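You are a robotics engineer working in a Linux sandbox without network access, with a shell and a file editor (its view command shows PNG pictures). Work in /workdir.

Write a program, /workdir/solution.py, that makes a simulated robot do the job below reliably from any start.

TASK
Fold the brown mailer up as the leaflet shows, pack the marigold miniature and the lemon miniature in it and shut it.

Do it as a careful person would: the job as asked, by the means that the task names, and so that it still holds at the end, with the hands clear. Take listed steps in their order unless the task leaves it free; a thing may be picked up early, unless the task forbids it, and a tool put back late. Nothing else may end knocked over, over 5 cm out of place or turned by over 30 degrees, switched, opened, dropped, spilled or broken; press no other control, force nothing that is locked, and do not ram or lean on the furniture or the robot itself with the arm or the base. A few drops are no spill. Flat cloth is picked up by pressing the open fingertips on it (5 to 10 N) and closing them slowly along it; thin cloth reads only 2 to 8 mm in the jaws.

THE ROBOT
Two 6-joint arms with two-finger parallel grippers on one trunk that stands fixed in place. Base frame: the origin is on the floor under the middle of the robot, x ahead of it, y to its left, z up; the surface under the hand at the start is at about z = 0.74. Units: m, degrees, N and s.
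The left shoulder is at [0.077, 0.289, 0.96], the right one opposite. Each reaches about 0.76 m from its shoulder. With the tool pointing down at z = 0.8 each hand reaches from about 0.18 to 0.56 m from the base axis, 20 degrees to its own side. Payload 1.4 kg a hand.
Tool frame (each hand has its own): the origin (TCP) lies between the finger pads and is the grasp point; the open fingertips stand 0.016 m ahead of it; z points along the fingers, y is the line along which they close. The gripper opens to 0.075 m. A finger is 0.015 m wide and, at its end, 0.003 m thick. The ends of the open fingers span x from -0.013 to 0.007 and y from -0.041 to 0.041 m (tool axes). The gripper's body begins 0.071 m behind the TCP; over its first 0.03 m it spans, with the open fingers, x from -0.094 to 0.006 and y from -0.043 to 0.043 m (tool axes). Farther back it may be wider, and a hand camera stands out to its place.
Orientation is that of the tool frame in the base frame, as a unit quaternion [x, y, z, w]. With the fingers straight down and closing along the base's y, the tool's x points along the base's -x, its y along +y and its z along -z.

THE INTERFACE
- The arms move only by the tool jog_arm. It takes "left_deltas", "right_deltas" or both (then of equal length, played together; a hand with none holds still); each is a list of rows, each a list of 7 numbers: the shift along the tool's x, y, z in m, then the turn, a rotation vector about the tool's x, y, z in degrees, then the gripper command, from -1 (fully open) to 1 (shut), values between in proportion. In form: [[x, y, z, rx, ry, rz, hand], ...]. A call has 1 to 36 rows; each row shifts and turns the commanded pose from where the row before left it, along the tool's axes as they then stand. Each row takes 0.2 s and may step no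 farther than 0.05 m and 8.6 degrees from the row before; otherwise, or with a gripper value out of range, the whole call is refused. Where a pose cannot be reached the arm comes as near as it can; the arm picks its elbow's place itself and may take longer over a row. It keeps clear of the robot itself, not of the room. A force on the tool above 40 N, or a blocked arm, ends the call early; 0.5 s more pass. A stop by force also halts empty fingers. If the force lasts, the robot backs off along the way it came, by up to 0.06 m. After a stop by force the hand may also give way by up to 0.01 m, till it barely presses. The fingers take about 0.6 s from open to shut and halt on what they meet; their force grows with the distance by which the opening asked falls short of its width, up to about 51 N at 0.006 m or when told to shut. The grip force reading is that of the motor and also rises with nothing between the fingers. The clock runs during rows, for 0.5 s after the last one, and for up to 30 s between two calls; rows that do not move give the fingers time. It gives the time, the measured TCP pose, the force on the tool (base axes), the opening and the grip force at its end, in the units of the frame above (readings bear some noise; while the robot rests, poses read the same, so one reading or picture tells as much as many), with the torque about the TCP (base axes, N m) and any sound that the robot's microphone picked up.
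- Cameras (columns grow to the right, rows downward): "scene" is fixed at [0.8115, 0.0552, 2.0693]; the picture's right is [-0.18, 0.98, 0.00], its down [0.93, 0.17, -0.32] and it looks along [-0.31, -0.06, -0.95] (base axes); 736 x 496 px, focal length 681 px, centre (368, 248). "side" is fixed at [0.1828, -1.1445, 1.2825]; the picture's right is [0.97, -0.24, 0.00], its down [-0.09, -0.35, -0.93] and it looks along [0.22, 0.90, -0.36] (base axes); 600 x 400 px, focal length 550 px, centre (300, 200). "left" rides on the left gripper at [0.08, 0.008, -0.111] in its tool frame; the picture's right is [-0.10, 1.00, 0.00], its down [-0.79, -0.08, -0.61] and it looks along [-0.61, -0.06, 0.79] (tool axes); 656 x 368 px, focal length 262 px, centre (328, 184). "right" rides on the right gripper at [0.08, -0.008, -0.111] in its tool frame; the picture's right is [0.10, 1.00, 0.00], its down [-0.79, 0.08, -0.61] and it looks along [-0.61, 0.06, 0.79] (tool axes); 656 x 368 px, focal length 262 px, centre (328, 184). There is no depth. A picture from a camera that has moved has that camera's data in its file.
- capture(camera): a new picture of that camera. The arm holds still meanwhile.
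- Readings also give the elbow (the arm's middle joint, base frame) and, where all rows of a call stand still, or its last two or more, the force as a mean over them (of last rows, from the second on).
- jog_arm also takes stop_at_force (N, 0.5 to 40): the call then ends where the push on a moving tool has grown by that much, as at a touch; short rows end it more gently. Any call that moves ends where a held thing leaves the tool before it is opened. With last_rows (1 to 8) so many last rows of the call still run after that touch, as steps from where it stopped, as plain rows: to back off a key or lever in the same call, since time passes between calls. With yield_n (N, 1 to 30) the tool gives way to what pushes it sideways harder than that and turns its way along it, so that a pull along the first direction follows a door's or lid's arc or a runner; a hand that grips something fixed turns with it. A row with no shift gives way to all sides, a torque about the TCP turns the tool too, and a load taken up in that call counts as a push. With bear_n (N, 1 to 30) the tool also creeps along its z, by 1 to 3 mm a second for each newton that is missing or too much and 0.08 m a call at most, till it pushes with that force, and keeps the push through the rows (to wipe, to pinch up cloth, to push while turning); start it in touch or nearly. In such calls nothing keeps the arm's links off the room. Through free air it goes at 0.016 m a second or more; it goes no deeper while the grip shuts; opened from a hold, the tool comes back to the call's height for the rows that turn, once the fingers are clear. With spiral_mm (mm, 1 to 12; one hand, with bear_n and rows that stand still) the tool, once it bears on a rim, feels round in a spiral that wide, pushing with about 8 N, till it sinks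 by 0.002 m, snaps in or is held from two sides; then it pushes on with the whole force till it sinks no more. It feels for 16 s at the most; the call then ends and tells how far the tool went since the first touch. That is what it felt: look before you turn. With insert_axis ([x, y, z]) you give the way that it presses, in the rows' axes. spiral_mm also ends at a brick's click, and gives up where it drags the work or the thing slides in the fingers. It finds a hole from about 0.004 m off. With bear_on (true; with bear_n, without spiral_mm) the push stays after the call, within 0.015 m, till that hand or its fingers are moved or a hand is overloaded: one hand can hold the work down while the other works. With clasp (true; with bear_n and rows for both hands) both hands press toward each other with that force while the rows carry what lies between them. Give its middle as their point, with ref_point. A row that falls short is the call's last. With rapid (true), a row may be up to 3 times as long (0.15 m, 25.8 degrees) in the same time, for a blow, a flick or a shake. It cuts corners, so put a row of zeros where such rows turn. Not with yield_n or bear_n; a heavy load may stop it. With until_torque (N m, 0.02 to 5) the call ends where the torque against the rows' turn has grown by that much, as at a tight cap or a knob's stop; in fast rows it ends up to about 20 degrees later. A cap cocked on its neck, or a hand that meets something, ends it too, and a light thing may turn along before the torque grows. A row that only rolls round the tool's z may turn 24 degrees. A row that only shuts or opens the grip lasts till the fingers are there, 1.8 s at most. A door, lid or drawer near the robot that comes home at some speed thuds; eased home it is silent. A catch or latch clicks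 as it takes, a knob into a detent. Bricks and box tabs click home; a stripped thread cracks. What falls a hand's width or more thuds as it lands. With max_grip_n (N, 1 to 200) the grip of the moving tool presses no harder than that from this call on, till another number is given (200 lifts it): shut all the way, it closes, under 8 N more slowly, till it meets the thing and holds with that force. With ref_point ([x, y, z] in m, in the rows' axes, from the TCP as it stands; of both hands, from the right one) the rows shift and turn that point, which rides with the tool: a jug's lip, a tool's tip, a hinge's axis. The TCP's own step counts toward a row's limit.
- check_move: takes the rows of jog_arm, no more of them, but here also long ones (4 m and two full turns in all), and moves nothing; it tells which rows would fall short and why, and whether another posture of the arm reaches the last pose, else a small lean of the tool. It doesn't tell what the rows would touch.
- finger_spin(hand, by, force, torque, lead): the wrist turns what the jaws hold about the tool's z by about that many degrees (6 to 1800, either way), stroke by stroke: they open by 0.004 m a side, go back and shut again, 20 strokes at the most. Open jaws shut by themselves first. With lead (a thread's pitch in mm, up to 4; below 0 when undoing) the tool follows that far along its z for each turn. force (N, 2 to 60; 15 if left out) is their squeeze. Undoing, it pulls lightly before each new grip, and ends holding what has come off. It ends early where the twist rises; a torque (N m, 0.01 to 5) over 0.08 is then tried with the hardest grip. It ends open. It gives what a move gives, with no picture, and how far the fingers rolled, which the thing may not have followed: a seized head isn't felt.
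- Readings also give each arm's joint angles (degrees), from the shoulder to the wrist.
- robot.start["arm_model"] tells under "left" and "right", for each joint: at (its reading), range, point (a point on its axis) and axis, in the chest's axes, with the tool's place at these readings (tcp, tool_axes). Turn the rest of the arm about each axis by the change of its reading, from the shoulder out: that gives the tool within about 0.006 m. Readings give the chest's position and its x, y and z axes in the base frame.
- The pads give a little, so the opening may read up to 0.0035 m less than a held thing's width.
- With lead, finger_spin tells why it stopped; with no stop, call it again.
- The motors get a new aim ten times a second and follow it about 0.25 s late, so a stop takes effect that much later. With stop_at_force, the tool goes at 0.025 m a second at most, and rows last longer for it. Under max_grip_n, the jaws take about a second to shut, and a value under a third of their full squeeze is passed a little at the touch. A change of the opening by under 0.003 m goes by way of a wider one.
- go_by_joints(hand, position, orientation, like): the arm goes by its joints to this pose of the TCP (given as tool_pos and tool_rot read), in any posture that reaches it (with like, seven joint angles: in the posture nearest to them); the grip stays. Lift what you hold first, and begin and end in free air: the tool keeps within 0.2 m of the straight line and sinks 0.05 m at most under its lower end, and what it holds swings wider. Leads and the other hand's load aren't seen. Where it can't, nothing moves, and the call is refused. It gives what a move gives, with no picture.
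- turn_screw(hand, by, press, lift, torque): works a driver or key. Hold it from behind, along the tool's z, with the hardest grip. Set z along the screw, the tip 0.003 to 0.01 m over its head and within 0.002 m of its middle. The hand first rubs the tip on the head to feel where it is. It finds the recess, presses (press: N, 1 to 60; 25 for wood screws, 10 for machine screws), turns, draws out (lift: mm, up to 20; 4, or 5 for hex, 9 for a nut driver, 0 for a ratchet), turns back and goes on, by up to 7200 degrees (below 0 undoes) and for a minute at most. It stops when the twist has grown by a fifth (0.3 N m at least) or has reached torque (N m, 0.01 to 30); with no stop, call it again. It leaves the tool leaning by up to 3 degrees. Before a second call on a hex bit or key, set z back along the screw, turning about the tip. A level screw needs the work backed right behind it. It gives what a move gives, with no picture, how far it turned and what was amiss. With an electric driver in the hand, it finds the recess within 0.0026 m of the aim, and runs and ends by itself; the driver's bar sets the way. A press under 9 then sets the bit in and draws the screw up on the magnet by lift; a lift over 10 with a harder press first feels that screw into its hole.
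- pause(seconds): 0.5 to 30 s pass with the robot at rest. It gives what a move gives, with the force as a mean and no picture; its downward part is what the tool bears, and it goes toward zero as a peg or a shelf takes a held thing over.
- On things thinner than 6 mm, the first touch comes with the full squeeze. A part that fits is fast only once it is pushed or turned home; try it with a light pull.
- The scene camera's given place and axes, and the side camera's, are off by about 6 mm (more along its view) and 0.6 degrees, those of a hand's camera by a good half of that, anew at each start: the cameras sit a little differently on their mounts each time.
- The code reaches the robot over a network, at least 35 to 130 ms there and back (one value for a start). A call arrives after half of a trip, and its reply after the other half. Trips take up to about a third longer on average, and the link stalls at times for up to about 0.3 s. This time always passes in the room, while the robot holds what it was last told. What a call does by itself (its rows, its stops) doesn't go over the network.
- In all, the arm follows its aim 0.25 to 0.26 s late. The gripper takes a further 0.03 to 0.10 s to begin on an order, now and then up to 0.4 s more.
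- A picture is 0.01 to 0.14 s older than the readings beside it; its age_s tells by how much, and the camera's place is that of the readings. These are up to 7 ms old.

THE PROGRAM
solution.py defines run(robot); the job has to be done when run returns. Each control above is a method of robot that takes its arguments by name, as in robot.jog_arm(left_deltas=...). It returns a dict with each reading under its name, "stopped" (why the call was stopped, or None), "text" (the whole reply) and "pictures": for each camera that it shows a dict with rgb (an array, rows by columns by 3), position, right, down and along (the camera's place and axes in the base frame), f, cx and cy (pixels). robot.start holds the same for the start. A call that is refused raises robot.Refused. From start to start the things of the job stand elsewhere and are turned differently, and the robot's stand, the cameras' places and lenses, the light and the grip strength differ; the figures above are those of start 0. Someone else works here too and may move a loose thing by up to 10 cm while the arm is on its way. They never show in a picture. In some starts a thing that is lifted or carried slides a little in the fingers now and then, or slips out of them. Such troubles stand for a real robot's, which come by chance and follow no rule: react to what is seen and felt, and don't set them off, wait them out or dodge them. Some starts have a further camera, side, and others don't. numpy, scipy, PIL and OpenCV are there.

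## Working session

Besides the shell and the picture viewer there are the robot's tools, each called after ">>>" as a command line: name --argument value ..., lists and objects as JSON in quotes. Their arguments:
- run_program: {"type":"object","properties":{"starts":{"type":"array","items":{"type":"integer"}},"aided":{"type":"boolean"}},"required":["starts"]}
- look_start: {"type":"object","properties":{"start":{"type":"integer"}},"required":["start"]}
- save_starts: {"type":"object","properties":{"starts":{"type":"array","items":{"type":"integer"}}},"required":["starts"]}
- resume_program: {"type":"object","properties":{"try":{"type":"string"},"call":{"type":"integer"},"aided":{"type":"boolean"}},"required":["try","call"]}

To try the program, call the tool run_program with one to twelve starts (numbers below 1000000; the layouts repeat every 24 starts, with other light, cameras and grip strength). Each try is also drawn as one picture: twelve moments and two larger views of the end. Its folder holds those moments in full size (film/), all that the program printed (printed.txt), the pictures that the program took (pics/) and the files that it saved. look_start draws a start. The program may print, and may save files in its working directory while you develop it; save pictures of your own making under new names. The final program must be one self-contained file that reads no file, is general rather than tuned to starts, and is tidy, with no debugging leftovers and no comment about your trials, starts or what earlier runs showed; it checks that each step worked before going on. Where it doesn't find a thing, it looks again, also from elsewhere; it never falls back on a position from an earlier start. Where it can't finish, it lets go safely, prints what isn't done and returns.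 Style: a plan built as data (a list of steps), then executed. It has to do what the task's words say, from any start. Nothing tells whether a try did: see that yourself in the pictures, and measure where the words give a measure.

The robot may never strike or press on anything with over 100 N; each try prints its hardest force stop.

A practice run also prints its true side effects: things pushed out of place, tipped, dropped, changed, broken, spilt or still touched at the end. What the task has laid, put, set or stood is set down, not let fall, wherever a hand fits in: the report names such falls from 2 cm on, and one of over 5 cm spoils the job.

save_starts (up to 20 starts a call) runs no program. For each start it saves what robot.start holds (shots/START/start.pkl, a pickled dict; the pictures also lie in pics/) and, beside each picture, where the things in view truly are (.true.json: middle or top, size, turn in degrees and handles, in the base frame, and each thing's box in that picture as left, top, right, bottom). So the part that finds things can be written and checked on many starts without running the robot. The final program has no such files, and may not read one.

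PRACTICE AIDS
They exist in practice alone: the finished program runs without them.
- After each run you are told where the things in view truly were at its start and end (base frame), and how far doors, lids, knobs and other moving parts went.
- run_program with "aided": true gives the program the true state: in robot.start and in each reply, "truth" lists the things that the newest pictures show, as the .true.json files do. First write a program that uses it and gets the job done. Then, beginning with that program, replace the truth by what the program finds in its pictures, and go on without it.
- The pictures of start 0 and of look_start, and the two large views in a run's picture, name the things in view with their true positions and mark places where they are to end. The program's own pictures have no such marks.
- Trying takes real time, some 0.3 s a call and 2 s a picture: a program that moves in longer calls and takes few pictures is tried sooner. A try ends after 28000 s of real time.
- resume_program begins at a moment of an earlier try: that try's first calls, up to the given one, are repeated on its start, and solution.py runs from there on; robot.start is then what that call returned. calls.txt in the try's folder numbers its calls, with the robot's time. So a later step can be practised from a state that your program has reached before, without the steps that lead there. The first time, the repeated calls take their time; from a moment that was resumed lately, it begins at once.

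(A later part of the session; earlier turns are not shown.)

```bash
cd /workdir; ls; wc -l src/*.py dev/*.py off/*.py; cat src/1_arm.py
```

```text
avg.py
build.py
dev
fitarm.py
fitkp.py
geo.py
last.sh
mont.py
o.sh
off
pics
runs
s.sh
shots
solution.py
src
start0
survey.py
top.py
v
z.py
   312 src/1_arm.py
    83 src/2_mailer.py
   207 src/3_see.py
    77 src/4_watch.py
   279 src/5_fold.py
   958 dev/core.py
   111 dev/dbg.py
   174 dev/lib.py
   339 dev/mot.py
   108 dev/mot_old.py
     8 dev/probe_ears.py
   147 dev/sim.py
    63 dev/vis.py
    23 off/blk.py
    32 off/cal0.py
    33 off/cal1.py
    15 off/cal2.py
    25 off/cal3.py
    16 off/clr.py
    12 off/fg3.py
    24 off/fitgap.py
    27 off/fitgap2.py
    11 off/fr.py
     9 off/k1.py
     8 off/k2.py
    11 off/k3.py
    19 off/k4.py
    32 off/k5.py
    26 off/kin.py
    22 off/kp.py
    22 off/mc.py
    11 off/t.py
    14 off/t0.py
     9 off/v1.py
    22 off/v2.py
  3289 total
"""Fold the brown mailer, pack the two miniatures in it and shut it.

Places on the mailer are in millimetres in its own frame: u runs along it, v toward the lid and z up
from the table. For the left hand u is mirrored, so one set of moves serves both sides.
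"""
from collections import namedtuple

import cv2
import numpy as np
from scipy.ndimage import map_coordinates
from scipy.optimize import least_squares
from scipy.spatial.transform import Rotation

TABLE = 0.74


class Trouble(Exception):
    """A move did not go as meant."""


class Slip(Trouble):
    """What the jaws were closing on has left them."""


# ---------------------------------------------------------------- geometry

def vec(*numbers):
    return np.array(numbers, float)


def unit(v):
    return np.asarray(v, float) / np.linalg.norm(v)


def cos_sin(degrees):
    return np.cos(np.radians(degrees)), np.sin(np.radians(degrees))


def wrap(degrees):
    return (degrees + 180) % 360 - 180


def turn_by(rotvec):
    """The matrix of a rotation vector in degrees."""
    return cv2.Rodrigues(np.radians(np.asarray(rotvec, float)))[0]


def turn_of(matrix):
    """The rotation vector, in degrees, of a matrix."""
    return np.degrees(Rotation.from_matrix(matrix).as_rotvec())


def yawed(degrees):
    return turn_by([0, 0, degrees])


def attitude(lean_u, lean_v, heading):
    """Tool axes: fingers down, camera toward the heading, and then the wrist leant toward +u and +v."""
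    return turn_by([-lean_v, lean_u, 0]) @ yawed(heading) @ np.diag([1.0, -1, -1])


# ---------------------------------------------------------------- the arms

LIMITS = np.array([[-148, 173], [-88, 118], [34, 175], [-88, 88], [2, 178], [-118, 118]], float)
STIFFNESS = vec(300, 450, 250, 13, 15, 15)           # N m per radian
FRICTION = vec(0.08, 0.2, 0.12, 0.58, 0.62, 0.65)    # degrees that a joint trails its command
PLAY = vec(0.1, 0.07, 0.04, 0.12, 0.16, 0.15)        # degrees that it trails its own reading
SAG = vec(0, 0, 0.11, 0.45, 0.42, 0)                 # degrees per N m that it gives unseen
LINKS = np.array([[0.02, 0, 0], [0, 0, 0.264], [-0.06, 0, 0.245], [0, 0, 0.0733], [0, 0, 0], [0.044, 0, 0.167]])
TIP = vec(0, 0, 0.016)

Arm = namedtuple("Arm", "position axes joints joint_axes")


def forward(sign, q):
    """The arm's pose at the joint angles q; sign is 1 for the left arm and -1 for the right."""
    local = np.array([[0, 0, -sign], [0, 1, 0], [0, 1, 0], [0, 1, 0], [-sign, 0, 0], [0, 0, -sign]], float)
    position, axes, joints, joint_axes = vec(0.06, sign * 0.3, 0.96), np.eye(3), [], []
    for axis, angle, link in zip(local, q - vec(0, 0, 0, 0, 90, 0), LINKS):
        joints.append(position)
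        joint_axes.append(axes @ axis)
        axes = axes @ turn_by(axis * angle)
        position = position + axes @ link
    return Arm(position, axes, np.array(joints), np.array(joint_axes))


def inverse(sign, position, axes):
    """Joint angles for a tool pose; they lie beyond the limits where it is out of reach."""
    wrist = position - axes @ LINKS[5] - vec(0.06, sign * 0.3, 0.96)
    azimuth = np.degrees(np.arctan2(wrist[1], wrist[0]))
    local = yawed(-azimuth) @ axes
    sway = np.degrees(np.arcsin(-local[1, 2]))
    pitch = np.degrees(np.arctan2(local[0, 2], local[2, 2])) % 360
    rest = (turn_by([0, pitch, 0]) @ turn_by([sway, 0, 0])).T @ local
    roll = np.degrees(np.arctan2(rest[1, 0], rest[0, 0]))
    c, s = cos_sin(pitch)
    out, up = np.hypot(wrist[0], wrist[1]) - 0.02 - 0.0733 * s, wrist[2] - 0.0733 * c
    upper, fore, span = 0.264, np.hypot(0.06, 0.245), np.hypot(out, up)
    bend = np.arccos(np.clip((span ** 2 - upper ** 2 - fore ** 2) / (2 * upper * fore), -1, 1))
    shoulder = np.degrees(np.arctan2(out, up) - np.arctan2(fore * np.sin(bend), upper + fore * np.cos(bend)))
    elbow = np.degrees(bend + np.arctan2(0.06, 0.245))
    return vec(-sign * azimuth, shoulder, elbow, pitch - shoulder - elbow, 90 - sign * sway, -sign * roll)


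def torques(arm, point, force):
    return (np.cross(point - arm.joints, force) * arm.joint_axes).sum(1)


def sag(sign, q):
    """How far the arm's weight bends each joint beyond its reading."""
    arm = forward(sign, q)
    masses = ((0.9, arm.joints[2:4].mean(0), 3), (0.8, arm.joints[3] / 4 + arm.joints[4] * 3 / 4, 4),
              (0.7, arm.position + arm.axes @ vec(-0.035, 0, -0.09), 6))
    return SAG * sum(torques(arm, point, vec(0, 0, -9.81 * mass)) * (np.arange(6) < n) for mass, point, n in masses)


# A fingertip place in the mailer's frame. lean: see attitude; gap: the opening; jaw: 1 or -1 puts the
# inner or outer fingertip there instead of their middle; push: the force to exert there, in N.
At = namedtuple("At", "u v z lean gap jaw push", defaults=(0, 0, (0, 0, 0)))
Pose = namedtuple("Pose", "position axes gap")

FAST, BRISK, SLOW, CREEP = 0.035, 0.02, 0.008, 0.005    # metres in a row


class Link:
    """The robot and its latest readings."""

    def __init__(self, robot):
        self.robot, self.readings, self.heard = robot, dict(robot.start), ""

    def call(self, control, **arguments):
        try:
            reply = getattr(self.robot, control)(**arguments)
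        except self.robot.Refused as refusal:
            raise Trouble(str(refusal))
        self.readings.update(reply)
        self.heard += reply["text"]
        return reply

    def wait(self, seconds):
        self.call("pause", seconds=seconds)

    def play(self, paths, **options):
        """Lead each hand through its list of poses, one pose a row, all hands together."""
        length = max(map(len, paths.values()))
        for hand, poses in paths.items():
            if min(map(hand.margin, poses)) < 0:
                raise Trouble(f"the {hand.name} hand cannot reach that far")
            poses += poses[-1:] * (length - len(poses))
        for first in range(0, length, 36):
            rows = {hand.name + "_deltas": [hand.row_to(pose) for pose in poses[first:first + 36]]
                    for hand, poses in paths.items()}
            reply = self.call("jog_arm", **rows, **options)
            if reply["stopped"] or "out of reach" in reply["text"]:
                for hand in paths:
                    hand.start_afresh()
                if "held thing" in (reply["stopped"] or ""):
                    raise Slip(reply["stopped"])
                raise Trouble(reply["stopped"] or "a pose was out of reach")


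class Hand:
    """One arm, moved by where its fingers truly are rather than by where they are read."""

    def __init__(self, link, name, mailer):
        self.link, self.name, self.mailer = link, name, mailer
        self.sign = 1 if name == "left" else -1
        self.offsets, self.shift, self.mount = np.zeros(6), np.zeros(3), np.zeros(6)    # from calibration
        self.gap = 75
        self.start_afresh()

    def start_afresh(self):
        self.drag = np.zeros(6)    # -1 to 1: the way that each joint last moved
        self.trim = np.zeros(3)
        self.sent = self.reading
        self.wanted = self.pose

    @property
    def reading(self):
        readings = self.link.readings
        return vec(*readings[self.name + "_tool_pos"]), Rotation.from_quat(readings[self.name + "_tool_rot"]).as_matrix()

    @property
    def joints(self):
        """The joint angles, corrected for all but the calibration."""
        q = inverse(self.sign, *self.reading)
        return q + sag(self.sign, q) - PLAY * self.drag

    @property
    def arm(self):
        arm = forward(self.sign, self.joints + self.offsets)
        return arm._replace(position=arm.position + self.shift, joints=arm.joints + self.shift)

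    @property
    def pose(self):
        return Pose(*self.arm[:2], self.gap)

    @property
    def opening(self):
        return 1000 * self.link.readings[self.name + "_opening"]

    @property
    def force(self):
        return vec(*self.link.readings[self.name + "_ft_force"])

    @property
    def fingertips(self):
        pose = self.pose
        return pose.position + pose.axes @ TIP

    @property
    def tip(self):
        """The fingertips' place in the mailer's frame."""
        return 1000 * self.mailer.axes.T @ (self.fingertips - self.mailer.centre) * vec(-self.sign, 1, 1)

    def joints_for(self, pose):
        return inverse(self.sign, pose.position + self.trim - self.shift, pose.axes) - self.offsets

    def margin(self, place):
        """Degrees left to the nearest joint limit there; below 0 it is out of reach."""
        q = self.joints_for(self.pose_at(place))
        return min((q - LIMITS[:, 0]).min(), (LIMITS[:, 1] - q).min())

    def row_to(self, pose):
        """The row that brings the fingers to a pose, leading them by what friction and weight hold back."""
        q = self.joints_for(pose)
        self.drag = np.clip(self.drag + 1.5 * (q - self.joints_for(self.wanted)) / FRICTION, -1, 1)
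        position, axes = forward(self.sign, q - sag(self.sign, q) + (FRICTION + PLAY) * self.drag)[:2]
        before, before_axes = self.sent
        shift, turn = before_axes.T @ (position - before), turn_of(before_axes.T @ axes)
        share = 1 / max(1, np.linalg.norm(shift) / 0.048, np.linalg.norm(turn) / 8.3)
        self.sent = before + before_axes @ shift * share, before_axes @ turn_by(turn * share)
        self.wanted, self.gap = pose, pose.gap
        return [float(number) for number in (*shift * share, *turn * share, 1 - 2 * pose.gap / 75)]

    def pose_at(self, at, mailer=None):
        if isinstance(at, Pose):
            return at
        mailer = mailer or self.mailer
        side, frame = -self.sign, mailer.axes
        lean_u, lean_v, heading = at.lean
        axes = frame @ attitude(side * lean_u, lean_v, heading if side > 0 else 180 - heading)
        tip = mailer.centre + frame @ vec(side * at.u, at.v, at.z) / 1000
        position = tip - axes @ (TIP + vec(0, side * at.jaw * at.gap / 2000, 0))
        return self.pushing(Pose(position, axes, at.gap), frame @ (vec(*at.push) * vec(side, 1, 1)))

    def pushing(self, pose, force):
        """The pose to ask for so that the fingertips, held at the given one, exert the force."""
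        if not np.any(force):
            return pose
        q = inverse(self.sign, pose.position - self.shift, pose.axes)
        load = torques(forward(self.sign, q), pose.position + pose.axes @ TIP - self.shift, force)
        arm = forward(self.sign, q + np.degrees(load / STIFFNESS))
        return Pose(arm.position + self.shift, arm.axes, pose.gap)

    def upright(self, tip, force=0, heading=180, gap=0):
        """The pose with the fingertips at a point of the robot's frame that leans least toward the shoulder."""
        inward = unit(vec(0.06, self.sign * 0.3) - tip[:2])
        for lean in range(0, 50, 2):
            axes = attitude(*lean * inward, heading)
            pose = Pose(tip - axes @ TIP, axes, gap)
            if self.margin(pose) > 6:
                break
        return self.pushing(pose, force)

    def path(self, places, step, turn=6):
        """Poses along straight lines through the places; the tool turns the way that the joints allow."""
        poses, last = [], self.wanted
        for goal in map(self.pose_at, places):
            q0, q1 = (inverse(self.sign, pose.position - self.shift, pose.axes) for pose in (last, goal))
            sweep = [forward(self.sign, q0 + (q1 - q0) * t).axes for t in np.linspace(0, 1, 7)]
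            swing = 6 * max(np.linalg.norm(turn_of(a.T @ b)) for a, b in zip(sweep, sweep[1:]))
            shift = goal.position - last.position
            n = int(np.ceil(max(np.linalg.norm(shift) / step, swing / turn, 0.5)))
            poses += [Pose(last.position + shift * t, forward(self.sign, q0 + (q1 - q0) * t).axes, goal.gap)
                      for t in np.arange(1, n + 1) / n]
            last = goal
        return poses

    def go(self, *places, step=BRISK, turn=6, **options):
        self.link.play({self: self.path(places, step, turn)}, **options)

    def settle(self):
        """In free air: trim away what the fingertips still miss their place by."""
        wanted = self.wanted
        miss = wanted.position + wanted.axes @ TIP - self.fingertips
        self.trim = self.trim + miss
        self.wanted = wanted._replace(position=wanted.position - miss)

    def grip(self, gap, **options):
        self.link.play({self: [self.wanted._replace(gap=gap)] * 4}, **options)

    def feel(self, u, v, lean, gap=0):
        """Lower the fingertips till they stand on something; gives the height to ask for to just touch it."""
        self.go(At(u, v, 15, lean, gap), step=0.012)
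        self.settle()
        self.go(At(u, v, 8, lean, gap), step=CREEP)
        free, droop = self.force[2], self.tip[2] - 8
        for z in np.arange(3.5, -9, -2.2):
            self.go(At(u, v, z, lean, gap), step=CREEP)
            load, short = self.force[2] - free, self.tip[2] - droop - z
            if load > 3 or (load > 1 and short > 1):
                return z + max(short, 0) + 0.1 * load
        raise Trouble("felt nothing under the fingers")

    def hold_down(self, u, v, lean, gap=0, force=17):
        self.feel(u, v, lean, gap)
        self.held = At(*self.tip, lean, gap)
        self.go(self.held._replace(push=(0, 0, -force)), step=CREEP)

    def ease_off(self):
        self.go(self.held, self.held._replace(z=self.held.z + 12), step=SLOW)
```

```bash
cd /workdir; cat src/2_mailer.py; cat src/5_fold.py
```

```text
# ---------------------------------------------------------------- the mailer

def mirrored(outline):
    return [(-u, v) for u, v in reversed(outline)]


def symmetric(outline):
    return outline + mirrored(outline)


# parent: the panel that it hangs on; hinge: a point of the crease; axis: about which it folds up
Panel = namedtuple("Panel", "parent hinge axis outline")


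def blank():
    ear = [(88.3, 55.5), (135, 55.5), (138, 59), (138, 89.5), (112, 104.5), (88.3, 105.8)]
    wing = [(82.4, 108.5), (95, 112.5), (106, 121), (116, 133), (123, 144), (128.5, 156), (128.5, 192), (82.4, 208.5)]
    tabs = [(149.5, -51.5), (202, -48.5), (202, -41), (203.6, -39), (203.6, -18), (202, -16)]
    panels = {
        "base": Panel(None, (0, 0), (0, 0), symmetric([(90.8, -53.5), (90.8, 53.5)])),
        "front": Panel("base", (0, -53.5), (-1, 0),
                       symmetric([(0.1, -96.2), (7.4, -99.3), (10.5, -106.7), (88.3, -106.7), (88.3, -53.5)])),
        "back": Panel("base", (0, 53.5), (1, 0), symmetric([(88.3, 53.5), (88.3, 107.6)])),
        "lid": Panel("back", (0, 107.6), (1, 0), symmetric([(82.4, 107.6), (82.4, 212.1)])),
        "tuck": Panel("lid", (0, 212.1), (1, 0),
                      symmetric([(78.5, 212.1), (78.5, 242), (76.3, 249), (71.7, 255.2), (66, 259.2), (59, 261)])),
    }
    for side, sign in (("right", 1), ("left", -1)):
        for name, parent, u, outline in (
                ("front ear", "front", 88.3, [(u, -v) for u, v in reversed(ear)]),
                ("back ear", "back", 88.3, ear),
                ("wing", "lid", 82.4, wing),
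                ("outer", "base", 90.8, [(90.8, -54.3), (144.9, -54.3), (144.9, 54.3), (90.8, 54.3)]),
                ("top", side + " outer", 144.9, [(144.9, -52), (149.5, -51.5), (149.5, 51.5), (144.9, 52)]),
                ("inner", side + " top", 149.5, tabs + [(u, -v) for u, v in reversed(tabs)])):
            panels[f"{side} {name}"] = Panel(parent, (sign * u, 0), (0, -sign), outline if sign > 0 else mirrored(outline))
    return panels


def rim_of(outline, spacing=5):
    """Points along an outline, each with the outline's direction there."""
    corners, points = np.array(outline, float), []
    for a, b in zip(corners, np.roll(corners, -1, 0)):
        n = max(1, round(np.linalg.norm(b - a) / spacing))
        points += [(*(a + (b - a) * (i + 0.5) / n), *unit(b - a)) for i in range(n)]
    return np.array(points)


PANELS = blank()
RIMS = {name: rim_of(panel.outline) for name, panel in PANELS.items()}


class Mailer(dict):
    """What is known of the mailer: x, y, yaw, the angle of each crease (0 is flat), and the tilt of
    the base about its back crease while the mailer lies on its back wall."""

    def __init__(self, known=()):
        super().__init__(dict.fromkeys(("x", "y", "yaw", "tilt", *PANELS), 0.0), **dict(known))

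    @property
    def centre(self):
        return vec(self["x"], self["y"], TABLE)

    @property
    def axes(self):
        return yawed(self["yaw"])

    def placings(self):
        """For each panel the matrix that takes its flat (u, v, 1) into the robot's frame."""
        placed = {None: (self.axes / 1000, self.centre + vec(0, 0, 0.00075))}
        for name, panel in PANELS.items():
            axes, origin = placed[panel.parent]
            hinge, fold = vec(*panel.hinge, 0), turn_by(vec(*panel.axis, 0) * self[name])
            if name == "base":
                hinge, fold = vec(0, 53.5, 0), turn_by([-self["tilt"], 0, 0])
            placed[name] = axes @ fold, origin + axes @ (hinge - fold @ hinge)
        return {name: np.column_stack([placed[name][0][:, :2], placed[name][1]]) for name in PANELS}


def placed(placing, points):
    return np.asarray(points) @ placing[:, :2].T + placing[:, 2]



# ---------------------------------------------------------------- folding

UP = vec(0, 0, 1)


class Flap:
    """Fingertip places on a panel that lies toward `out` from its hinge when flat."""

    def __init__(self, hinge, out):
        self.hinge, self.out = vec(*hinge, 0), vec(*out, 0)

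    def directions(self, angle):
        c, s = cos_sin(angle)
        return self.out * c + UP * s, UP * c - self.out * s

    def behind(self, angle, radius, lean, force=0):
        along, onward = self.directions(angle)
        return At(*self.hinge + radius * along - 3 * onward, lean, push=force * onward)

    def on_edge(self, angle, radius, start, lean, force):
        """On the flap's edge, which the fingertip met at the given start, pressing toward the hinge."""
        along, onward = self.directions(angle)
        return At(*start + radius * (along - self.out), lean, push=1.5 * (angle > 0) * onward - force * along)


DRAG_SPOTS = (((176, 0), (-176, 0)), ((112, 78), (-112, -78)), ((-112, 78), (112, -78)),
              ((60, 170), (-50, -80)), ((-60, 170), (50, -80)), ((0, 170), (0, -76)))
ON_BACK_WALL = (0, 92, (0, 48, 0))
ON_LID = (0, 196, (0, 40, 0))
ON_FLAP = (166, 0, (30, 0, 0), 75)
INSIDE = (42, -7, (12, -32, -90))

# The ear's angle and the lean of the finger that pushes it there
EAR_SWEEPS = {
    "back": ((-20, 32, 8, 210), (10, 32, 8, 210), (35, 40, -8, 225), (60, 40, -24, 225),
             (80, 40, -32, 225), (100, 40, -32, 225), (125, 32, -32, 212), (152, 24, -32, 200)),
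    "front": ((-20, 0, -40, 210), (10, 8, -40, 210), (35, 16, -40, 210), (60, 24, -32, 210),
              (80, 32, -24, 210), (100, 32, -16, 210), (125, 32, -8, 210), (152, 32, 0, 210)),
}


class Folder(Watcher):
    @property
    def lid_hand(self):
        return self.left if self.mailer.axes[1, 1] > 0 else self.right

    def drag_blank(self, goal):
        """Press two fingers on the blank and slide it toward a place, by a turn of 50 degrees at most."""
        mailer = self.mailer
        turn, shift = np.clip(1.1 * wrap(goal["yaw"] - mailer["yaw"]), -50, 50), goal.centre - mailer.centre
        pairs = np.array([[(*spot, 0) for spot in pair[::k]] for pair in DRAG_SPOTS for k in (1, -1)]) / 1000
        pair = max(pairs, key=lambda pair: (yawed(mailer["yaw"] + turn / 2) @ unit(pair[0] - pair[1]))[1])

        def spot(hand, t):
            return mailer.centre + shift * t + yawed(mailer["yaw"] + turn * t) @ pair[self.hands.index(hand)]

        def place(hand, t, z, press=0, pull=0):
            return hand.upright(spot(hand, t) + UP * z / 1000, pull * unit(spot(hand, t + 0.01) - spot(hand, t)) - press * UP)

        self.together({hand: [place(hand, 0, 60), place(hand, 0, 12)] for hand in self.hands}, step=FAST)
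        for hand in self.hands:
            hand.settle()
        self.together({hand: [place(hand, 0, 1), place(hand, 0, 1, 7)] for hand in self.hands}, step=CREEP)
        self.together({hand: [place(hand, t, 1, 7, 3) for t in np.linspace(0, 1, 9)] for hand in self.hands}, step=0.004)
        self.together({hand: [hand.upright(hand.fingertips), hand.upright(hand.fingertips + 0.06 * UP)] for hand in self.hands}, step=SLOW)

    def lay_sideways(self):
        self.look()
        goal = Mailer(dict(x=0.39, y=-0.01, yaw=0) if wrap(self.mailer["yaw"] + 90) > 0 else dict(x=0.39, y=0.01, yaw=180))
        for _ in range(6):
            if np.linalg.norm(goal.centre - self.mailer.centre) < 0.015 and abs(wrap(goal["yaw"] - self.mailer["yaw"])) < 5:
                return
            self.drag_blank(goal)
            self.look()

    def lift_edge(self, hand, flap, radius, heading, rows):
        """Press the flat of the finger on a flat flap's edge and raise the flap by friction. The rows give
        the flap's angle, the finger's lean over it and the force."""
        def lean(tilt):
            return (*-tilt * flap.out[:2], heading)

        edge = flap.hinge + (radius + 2) * flap.out
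        hand.go(At(*edge + 14 * flap.out + 30 * UP, lean(10)), step=0.03)
        edge[2] = hand.feel(*(edge + 14 * flap.out)[:2], lean(10)) - 0.6
        hand.go(At(*edge + 2 * flap.out, lean(10)), flap.on_edge(0, radius, edge, lean(10), 10), step=CREEP)
        hand.go(flap.on_edge(0, radius, edge, lean(10), rows[0][2]), step=CREEP)
        miss = (hand.tip - edge) @ flap.out + 2
        if abs(miss) > 8:
            raise Trouble("the finger did not meet the flap's edge")
        edge += miss * flap.out
        hand.go(*(flap.on_edge(angle, radius, edge, lean(tilt), force) for angle, tilt, force in rows), step=0.006)
        self.link.wait(3)
        hand.go(flap.on_edge(rows[-1][0] - 6, radius, edge, lean(0), 1), At(*edge + 14 * flap.out + 85 * UP, lean(-8)),
                At(*edge + 30 * flap.out + 55 * UP, lean(-22)), step=0.012)

    def lift_base(self):
        """Hold the back wall down and raise the base by the front wall's edge, so that a finger fits under it."""
        holder, hand = self.lid_hand, self.other(self.lid_hand)
        self.together({hand: [At(-25, -150, 90, (0, 10, 180))],
                       holder: [At(0, 150, 110, ON_BACK_WALL[2]), At(0, 92, 35, ON_BACK_WALL[2])]}, step=FAST)
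        holder.hold_down(*ON_BACK_WALL)
        self.look()
        self.lift_edge(hand, Flap((-25, 53.5), (0, -1)), 160.2, 180,
                       ((1, 10, 7), (2, 10, 7), (3.5, 10, 7), (6, 10, 7), (15, 10, 7), (27, 6, 7), (46, 0, 5.5)))

    def crease_back(self):
        """Fold the base over onto the lid, far enough for the crease to stay square."""
        holder, hand = self.lid_hand, self.other(self.lid_hand)
        base = Flap((-10, 53.5), (0, -1))

        def sweep(*rows, step):
            hand.go(*(base.behind(angle, radius, (0, -tilt, 180), force) for angle, radius, tilt, force in rows), step=step)

        hand.go(At(-10, -130, 22, (0, -38, 180)), At(-10, -115, 18, (0, -40, 180)))
        hand.settle()
        hand.go(At(-10, -84, 16, (0, -40, 180)), step=0.012)
        sweep((20, 133, 40, 1), (40, 130, 40, 1), (55, 128, 40, 2), (85, 128, 40, 2), (100, 128, 38, 2), (122, 128, 32, 2), step=0.012)
        self.link.wait(5)
        sweep((102, 128, 36, 0), (82, 128, 40, 0), (62, 128, 42, 0), (52, 120, 46, 0), step=BRISK)
        holder.ease_off()
        holder.go(At(0, 110, 22, ON_BACK_WALL[2]), At(0, 196, 22, ON_LID[2]))
        holder.hold_down(*ON_LID, force=14)
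        sweep((50, 78, 50, 0), (70, 60, 48, 1), (90, 54, 44, 2), (110, 52, 38, 3), (125, 52, 32, 4), (140, 52, 26, 5), step=SLOW)
        sweep((152, 52, 22, 8), step=0.004)
        self.link.wait(5)
        sweep((135, 52, 26, 0), (120, 54, 32, 0), (100, 60, 42, 0), (75, 68, 48, 0), (60, 108, 42, 0), step=0.015)
        holder.ease_off()

    def stand_up(self):
        """Pinch the front wall, tip the mailer back onto its base and turn its lid away from the robot."""
        hand, other, mailer = self.lid_hand, self.other(self.lid_hand), self.mailer
        self.together({hand: [At(24, 200, 120, (0, 30, 0)), At(24, 130, 195, (0, 26, 0), 75)],
                       other: [At(0, -100, 130, (0, -30, 180)), At(0, -220, 150, (0, -10, 180))]}, step=0.03)
        self.look()
        base = Flap((24, 53.5), (0, -1))

        def astride(radius, tilt, gap):
            return At(*base.hinge + radius * base.directions(mailer["tilt"])[0], (0, tilt, 0), gap)

        hand.go(astride(190, 24, 75))
        hand.settle()
        hand.go(astride(160, 20, 75), astride(128, 14, 75), step=0.012)
        hand.grip(0)
        hand.settle()
        up_the_wall = hand.tip[2] - 106

        def holding(angle, tilt, force=0, height=0, gap=0):
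            along = base.directions(angle)[0]
            return At(*base.hinge + 107 * along + up_the_wall * vec(0, *cos_sin(90 - tilt)) + height * UP, (0, tilt, 0), gap, push=-force * along)

        hand.go(holding(85, 12, 3), holding(70, 8, 3), holding(55, 6, 2), holding(40, 4, 1), holding(25, 3), holding(10, 3),
                holding(0, 3, height=3), step=0.01)
        change = dict(x=0.41 - mailer["x"], y=-mailer["y"], yaw=wrap(-90 - mailer["yaw"]))
        frames = [Mailer({key: mailer[key] + t * by for key, by in change.items()}) for t in np.linspace(0, 1, 10)]
        hand.go(*(hand.pose_at(holding(0, 3, height=3), frame) for frame in frames[1:]), step=0.012, turn=5)
        mailer.update(frames[-1], back=85, front=45)
        hand.go(holding(0, 3, height=1))
        hand.grip(75)
        hand.go(At(24, -65, 80, (0, 0, 0), 75))
        self.together({each: [At(230, -60, 130, (20, -4, -60))] for each in self.hands}, step=0.03)
        self.look()

    def hold_flap(self, hand):
        hand.go(At(200, -20, 100, *ON_FLAP[2:]), At(*ON_FLAP[:2], 35, *ON_FLAP[2:]), step=FAST)
        hand.hold_down(*ON_FLAP, force=20)

    def leave_flap(self, hand):
        hand.ease_off()
        hand.go(At(200, -20, 100, *ON_FLAP[2:]), At(200, -30, 100, (25, -10, -60)))

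    def hold_inside(self, hand):
        lean = INSIDE[2]
        hand.go(At(170, -50, 100, lean), At(42, -50, 80, lean), At(42, -18, 22, lean), step=0.025)
        hand.hold_down(*INSIDE)

    def leave_inside(self, hand):
        lean = INSIDE[2]
        hand.ease_off()
        hand.go(At(42, -18, 22, lean), At(42, -50, 80, lean), At(170, -50, 100, lean))

    def crease_front(self):
        hand, wall = self.right, Flap((20, -53.5), (0, -1))

        def sweep(*rows, step):
            hand.go(*(wall.behind(angle, radius, (8, -tilt, 0), force) for angle, radius, tilt, force in rows), step=step)

        self.hold_flap(self.left)
        self.look()
        hand.go(At(120, -100, 100, (15, -10, -15)), At(20, -115, 60, (8, -12, 0)), At(20, -112, 24, (8, -14, 0)), step=FAST)
        hand.settle()
        sweep((35, 42, 14, 0), (60, 40, 14, 3), (90, 40, 14, 4), (115, 40, 14, 4), (135, 40, 12, 5), step=SLOW)
        sweep((150, 40, 10, 7), step=0.004)
        self.link.wait(5)
        sweep((135, 38, 12, 0), (110, 38, 14, 0), (85, 40, 14, 0), (65, 44, 14, 0), (65, 85, 10, 0), step=0.012)
        hand.go(At(170, -60, 100, (25, -8, -60)), At(200, -20, 90, (32, -10, -100)), step=FAST)
        self.leave_flap(self.left)

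    def fold_ear(self, hand, which):
        """Sweep an ear round with the very tip of the finger, low down, where it does not tip its wall."""
        side = 1 if which == "back" else -1

        def behind(angle, lean_u, lean_v, heading, force=0):
            c, s = cos_sin(angle)
            back = vec(s, side * c, 0)
            corners = 1000 * block((-7, 6), (-3, 3), (0,)) @ attitude(lean_u, lean_v, heading).T
            place = (vec(88.3, side * 53.5, 7 + 3 * max(s, 0) - corners[:, 2].min()) + np.interp(angle, (55, 152), (30, 34)) * vec(c, -side * s, 0)
                     + (0.75 - (corners @ back).min()) * back)
            return At(*place, (lean_u, lean_v, heading), push=-force * back)

        sweep = EAR_SWEEPS[which]
        lean = sweep[0][1:]
        if which == "back":
            hand.go(At(190, 30, 70, lean), At(175, 80, 40, lean), At(160, 84, 14, lean), step=0.025)
            hand.settle()
            hand.go(At(122, 84, 12, lean), step=0.012)
        else:
            hand.go(At(175, -30, 60, (20, -25, 212)), At(165, -70, 50, lean), At(125, -86, 35, lean), At(118, -82, 14, lean), step=0.025)
            hand.settle()
        hand.go(*(behind(*row, 2 * (row[0] > 0)) for row in sweep[:6]), step=0.007, turn=4)
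        hand.go(*(behind(*row, 2) for row in sweep[6:]), step=CREEP)
        self.link.wait(4)
        hand.go(*(behind(*row) for row in sweep[6:3:-1]), step=SLOW)
        hand.go(At(150, 10 if which == "back" else -25, 35, sweep[4][1:]))

    def fold_ears(self, hand):
        self.hold_inside(self.other(hand))
        self.look()
        self.nudge_back(hand)
        self.fold_ear(hand, "back")
        self.fold_ear(hand, "front")
        hand.go(At(190, -20, 90, (30, -10, -100)))
        self.leave_inside(self.other(hand))

    def nudge_back(self, hand):
        """The back wall stays where it is pushed within some degrees: push it upright by the wing."""
        lean = (48, -6, -88)
        hand.go(At(200, 20, 90, (40, -4, -100)), At(185, 112, 95, lean), At(104, 112, 95, lean), step=0.025)
        hand.settle()
        hand.go(At(104, 42, 100, lean), step=0.01)
        hand.go(At(104, 75, 100, lean), At(190, 75, 95, lean), At(200, 20, 90, (35, -4, -110)))

    def nudge_front(self, hand):
        lean = (32, -18, 205)
        hand.go(At(170, -50, 70, lean), At(125, -90, 50, lean), At(72, -88, 38, lean), step=0.025)
        hand.go(At(72, -52, 38, lean), step=SLOW)
        hand.go(At(72, -80, 40, lean), At(130, -85, 60, lean), At(190, -30, 90, (30, -10, -100)))

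    def lift_side(self, hand):
        """Raise the side flap by its edge, so that a finger fits under it."""
        hand.go(At(230, 0, 80, (10, 0, -90)), step=0.03)
        self.lift_edge(hand, Flap((90.8, 0), (1, 0)), 111.2, -90,
                       ((1.5, 10, 6), (3, 10, 6), (5, 10, 5.5), (9, 10, 5), (20, 10, 4), (35, 5, 3.5), (47, 0, 3)))

    def raise_side(self, hand):
        flap = Flap((90.8, -9), (1, 0))
        hand.go(At(220, -9, 18, (40, 0, -90)))
        hand.settle()
        hand.go(At(182, -9, 13, (40, 0, -90)), *(flap.behind(angle, radius, (*lean, -90), force) for angle, radius, lean, force in
                ((25, 90, (42, 0), 1), (45, 96, (44, -5), 1), (65, 100, (44, -12), 1), (80, 103, (42, -16), 1))), step=0.01)

    def roll_side(self, hand):
        """Roll the inner wall over the ears with the inner jaw, near its edge; the outer jaw backs the wall."""
        def inner_jaw(bend, radius, lean_u, lean_v, gap, force=0):
            c, s = cos_sin(bend)
            onward = vec(-c, 0, -s)
            return At(*vec(90, -9, 53) + radius * vec(-s, 0, c) - 2 * onward, (lean_u, lean_v, -90), gap, 1, force * onward)

        hand.go(*(inner_jaw(-19, 52, 42, -16, gap, 1) for gap in range(8, 57, 8)))
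        hand.go(inner_jaw(10, 50, 40, -20, 56, 2), inner_jaw(35, 47, 36, -22, 56, 2), inner_jaw(60, 44, 30, -24, 56, 2), step=0.006)
        hand.go(inner_jaw(80, 43, 24, -26, 56, 2), inner_jaw(100, 43, 16, -26, 52, 2), step=0.006)
        hand.go(*(inner_jaw(bend, 43, lean, -26, gap, 1) for bend, lean, gap in
                  ((112, 10, 48), (122, 6, 44), (130, 3, 40), (137, 1, 36), (143, 0, 32), (149, 0, 28), (155, 0, 24), (160, 0, 20))), step=0.004)
        hand.go(*(At(92 - gap / 2, -9, 14, (0, -26, -90), gap) for gap in (16, 12)))
        hand.go(At(88, -9, 14, (0, -26, -90), 8))
        hand.grip(0)
        hand.grip(24)
        hand.go(At(88, -40, 80, (0, -26, -90), 24), At(170, -40, 110, (20, -15, -90), 24))
```

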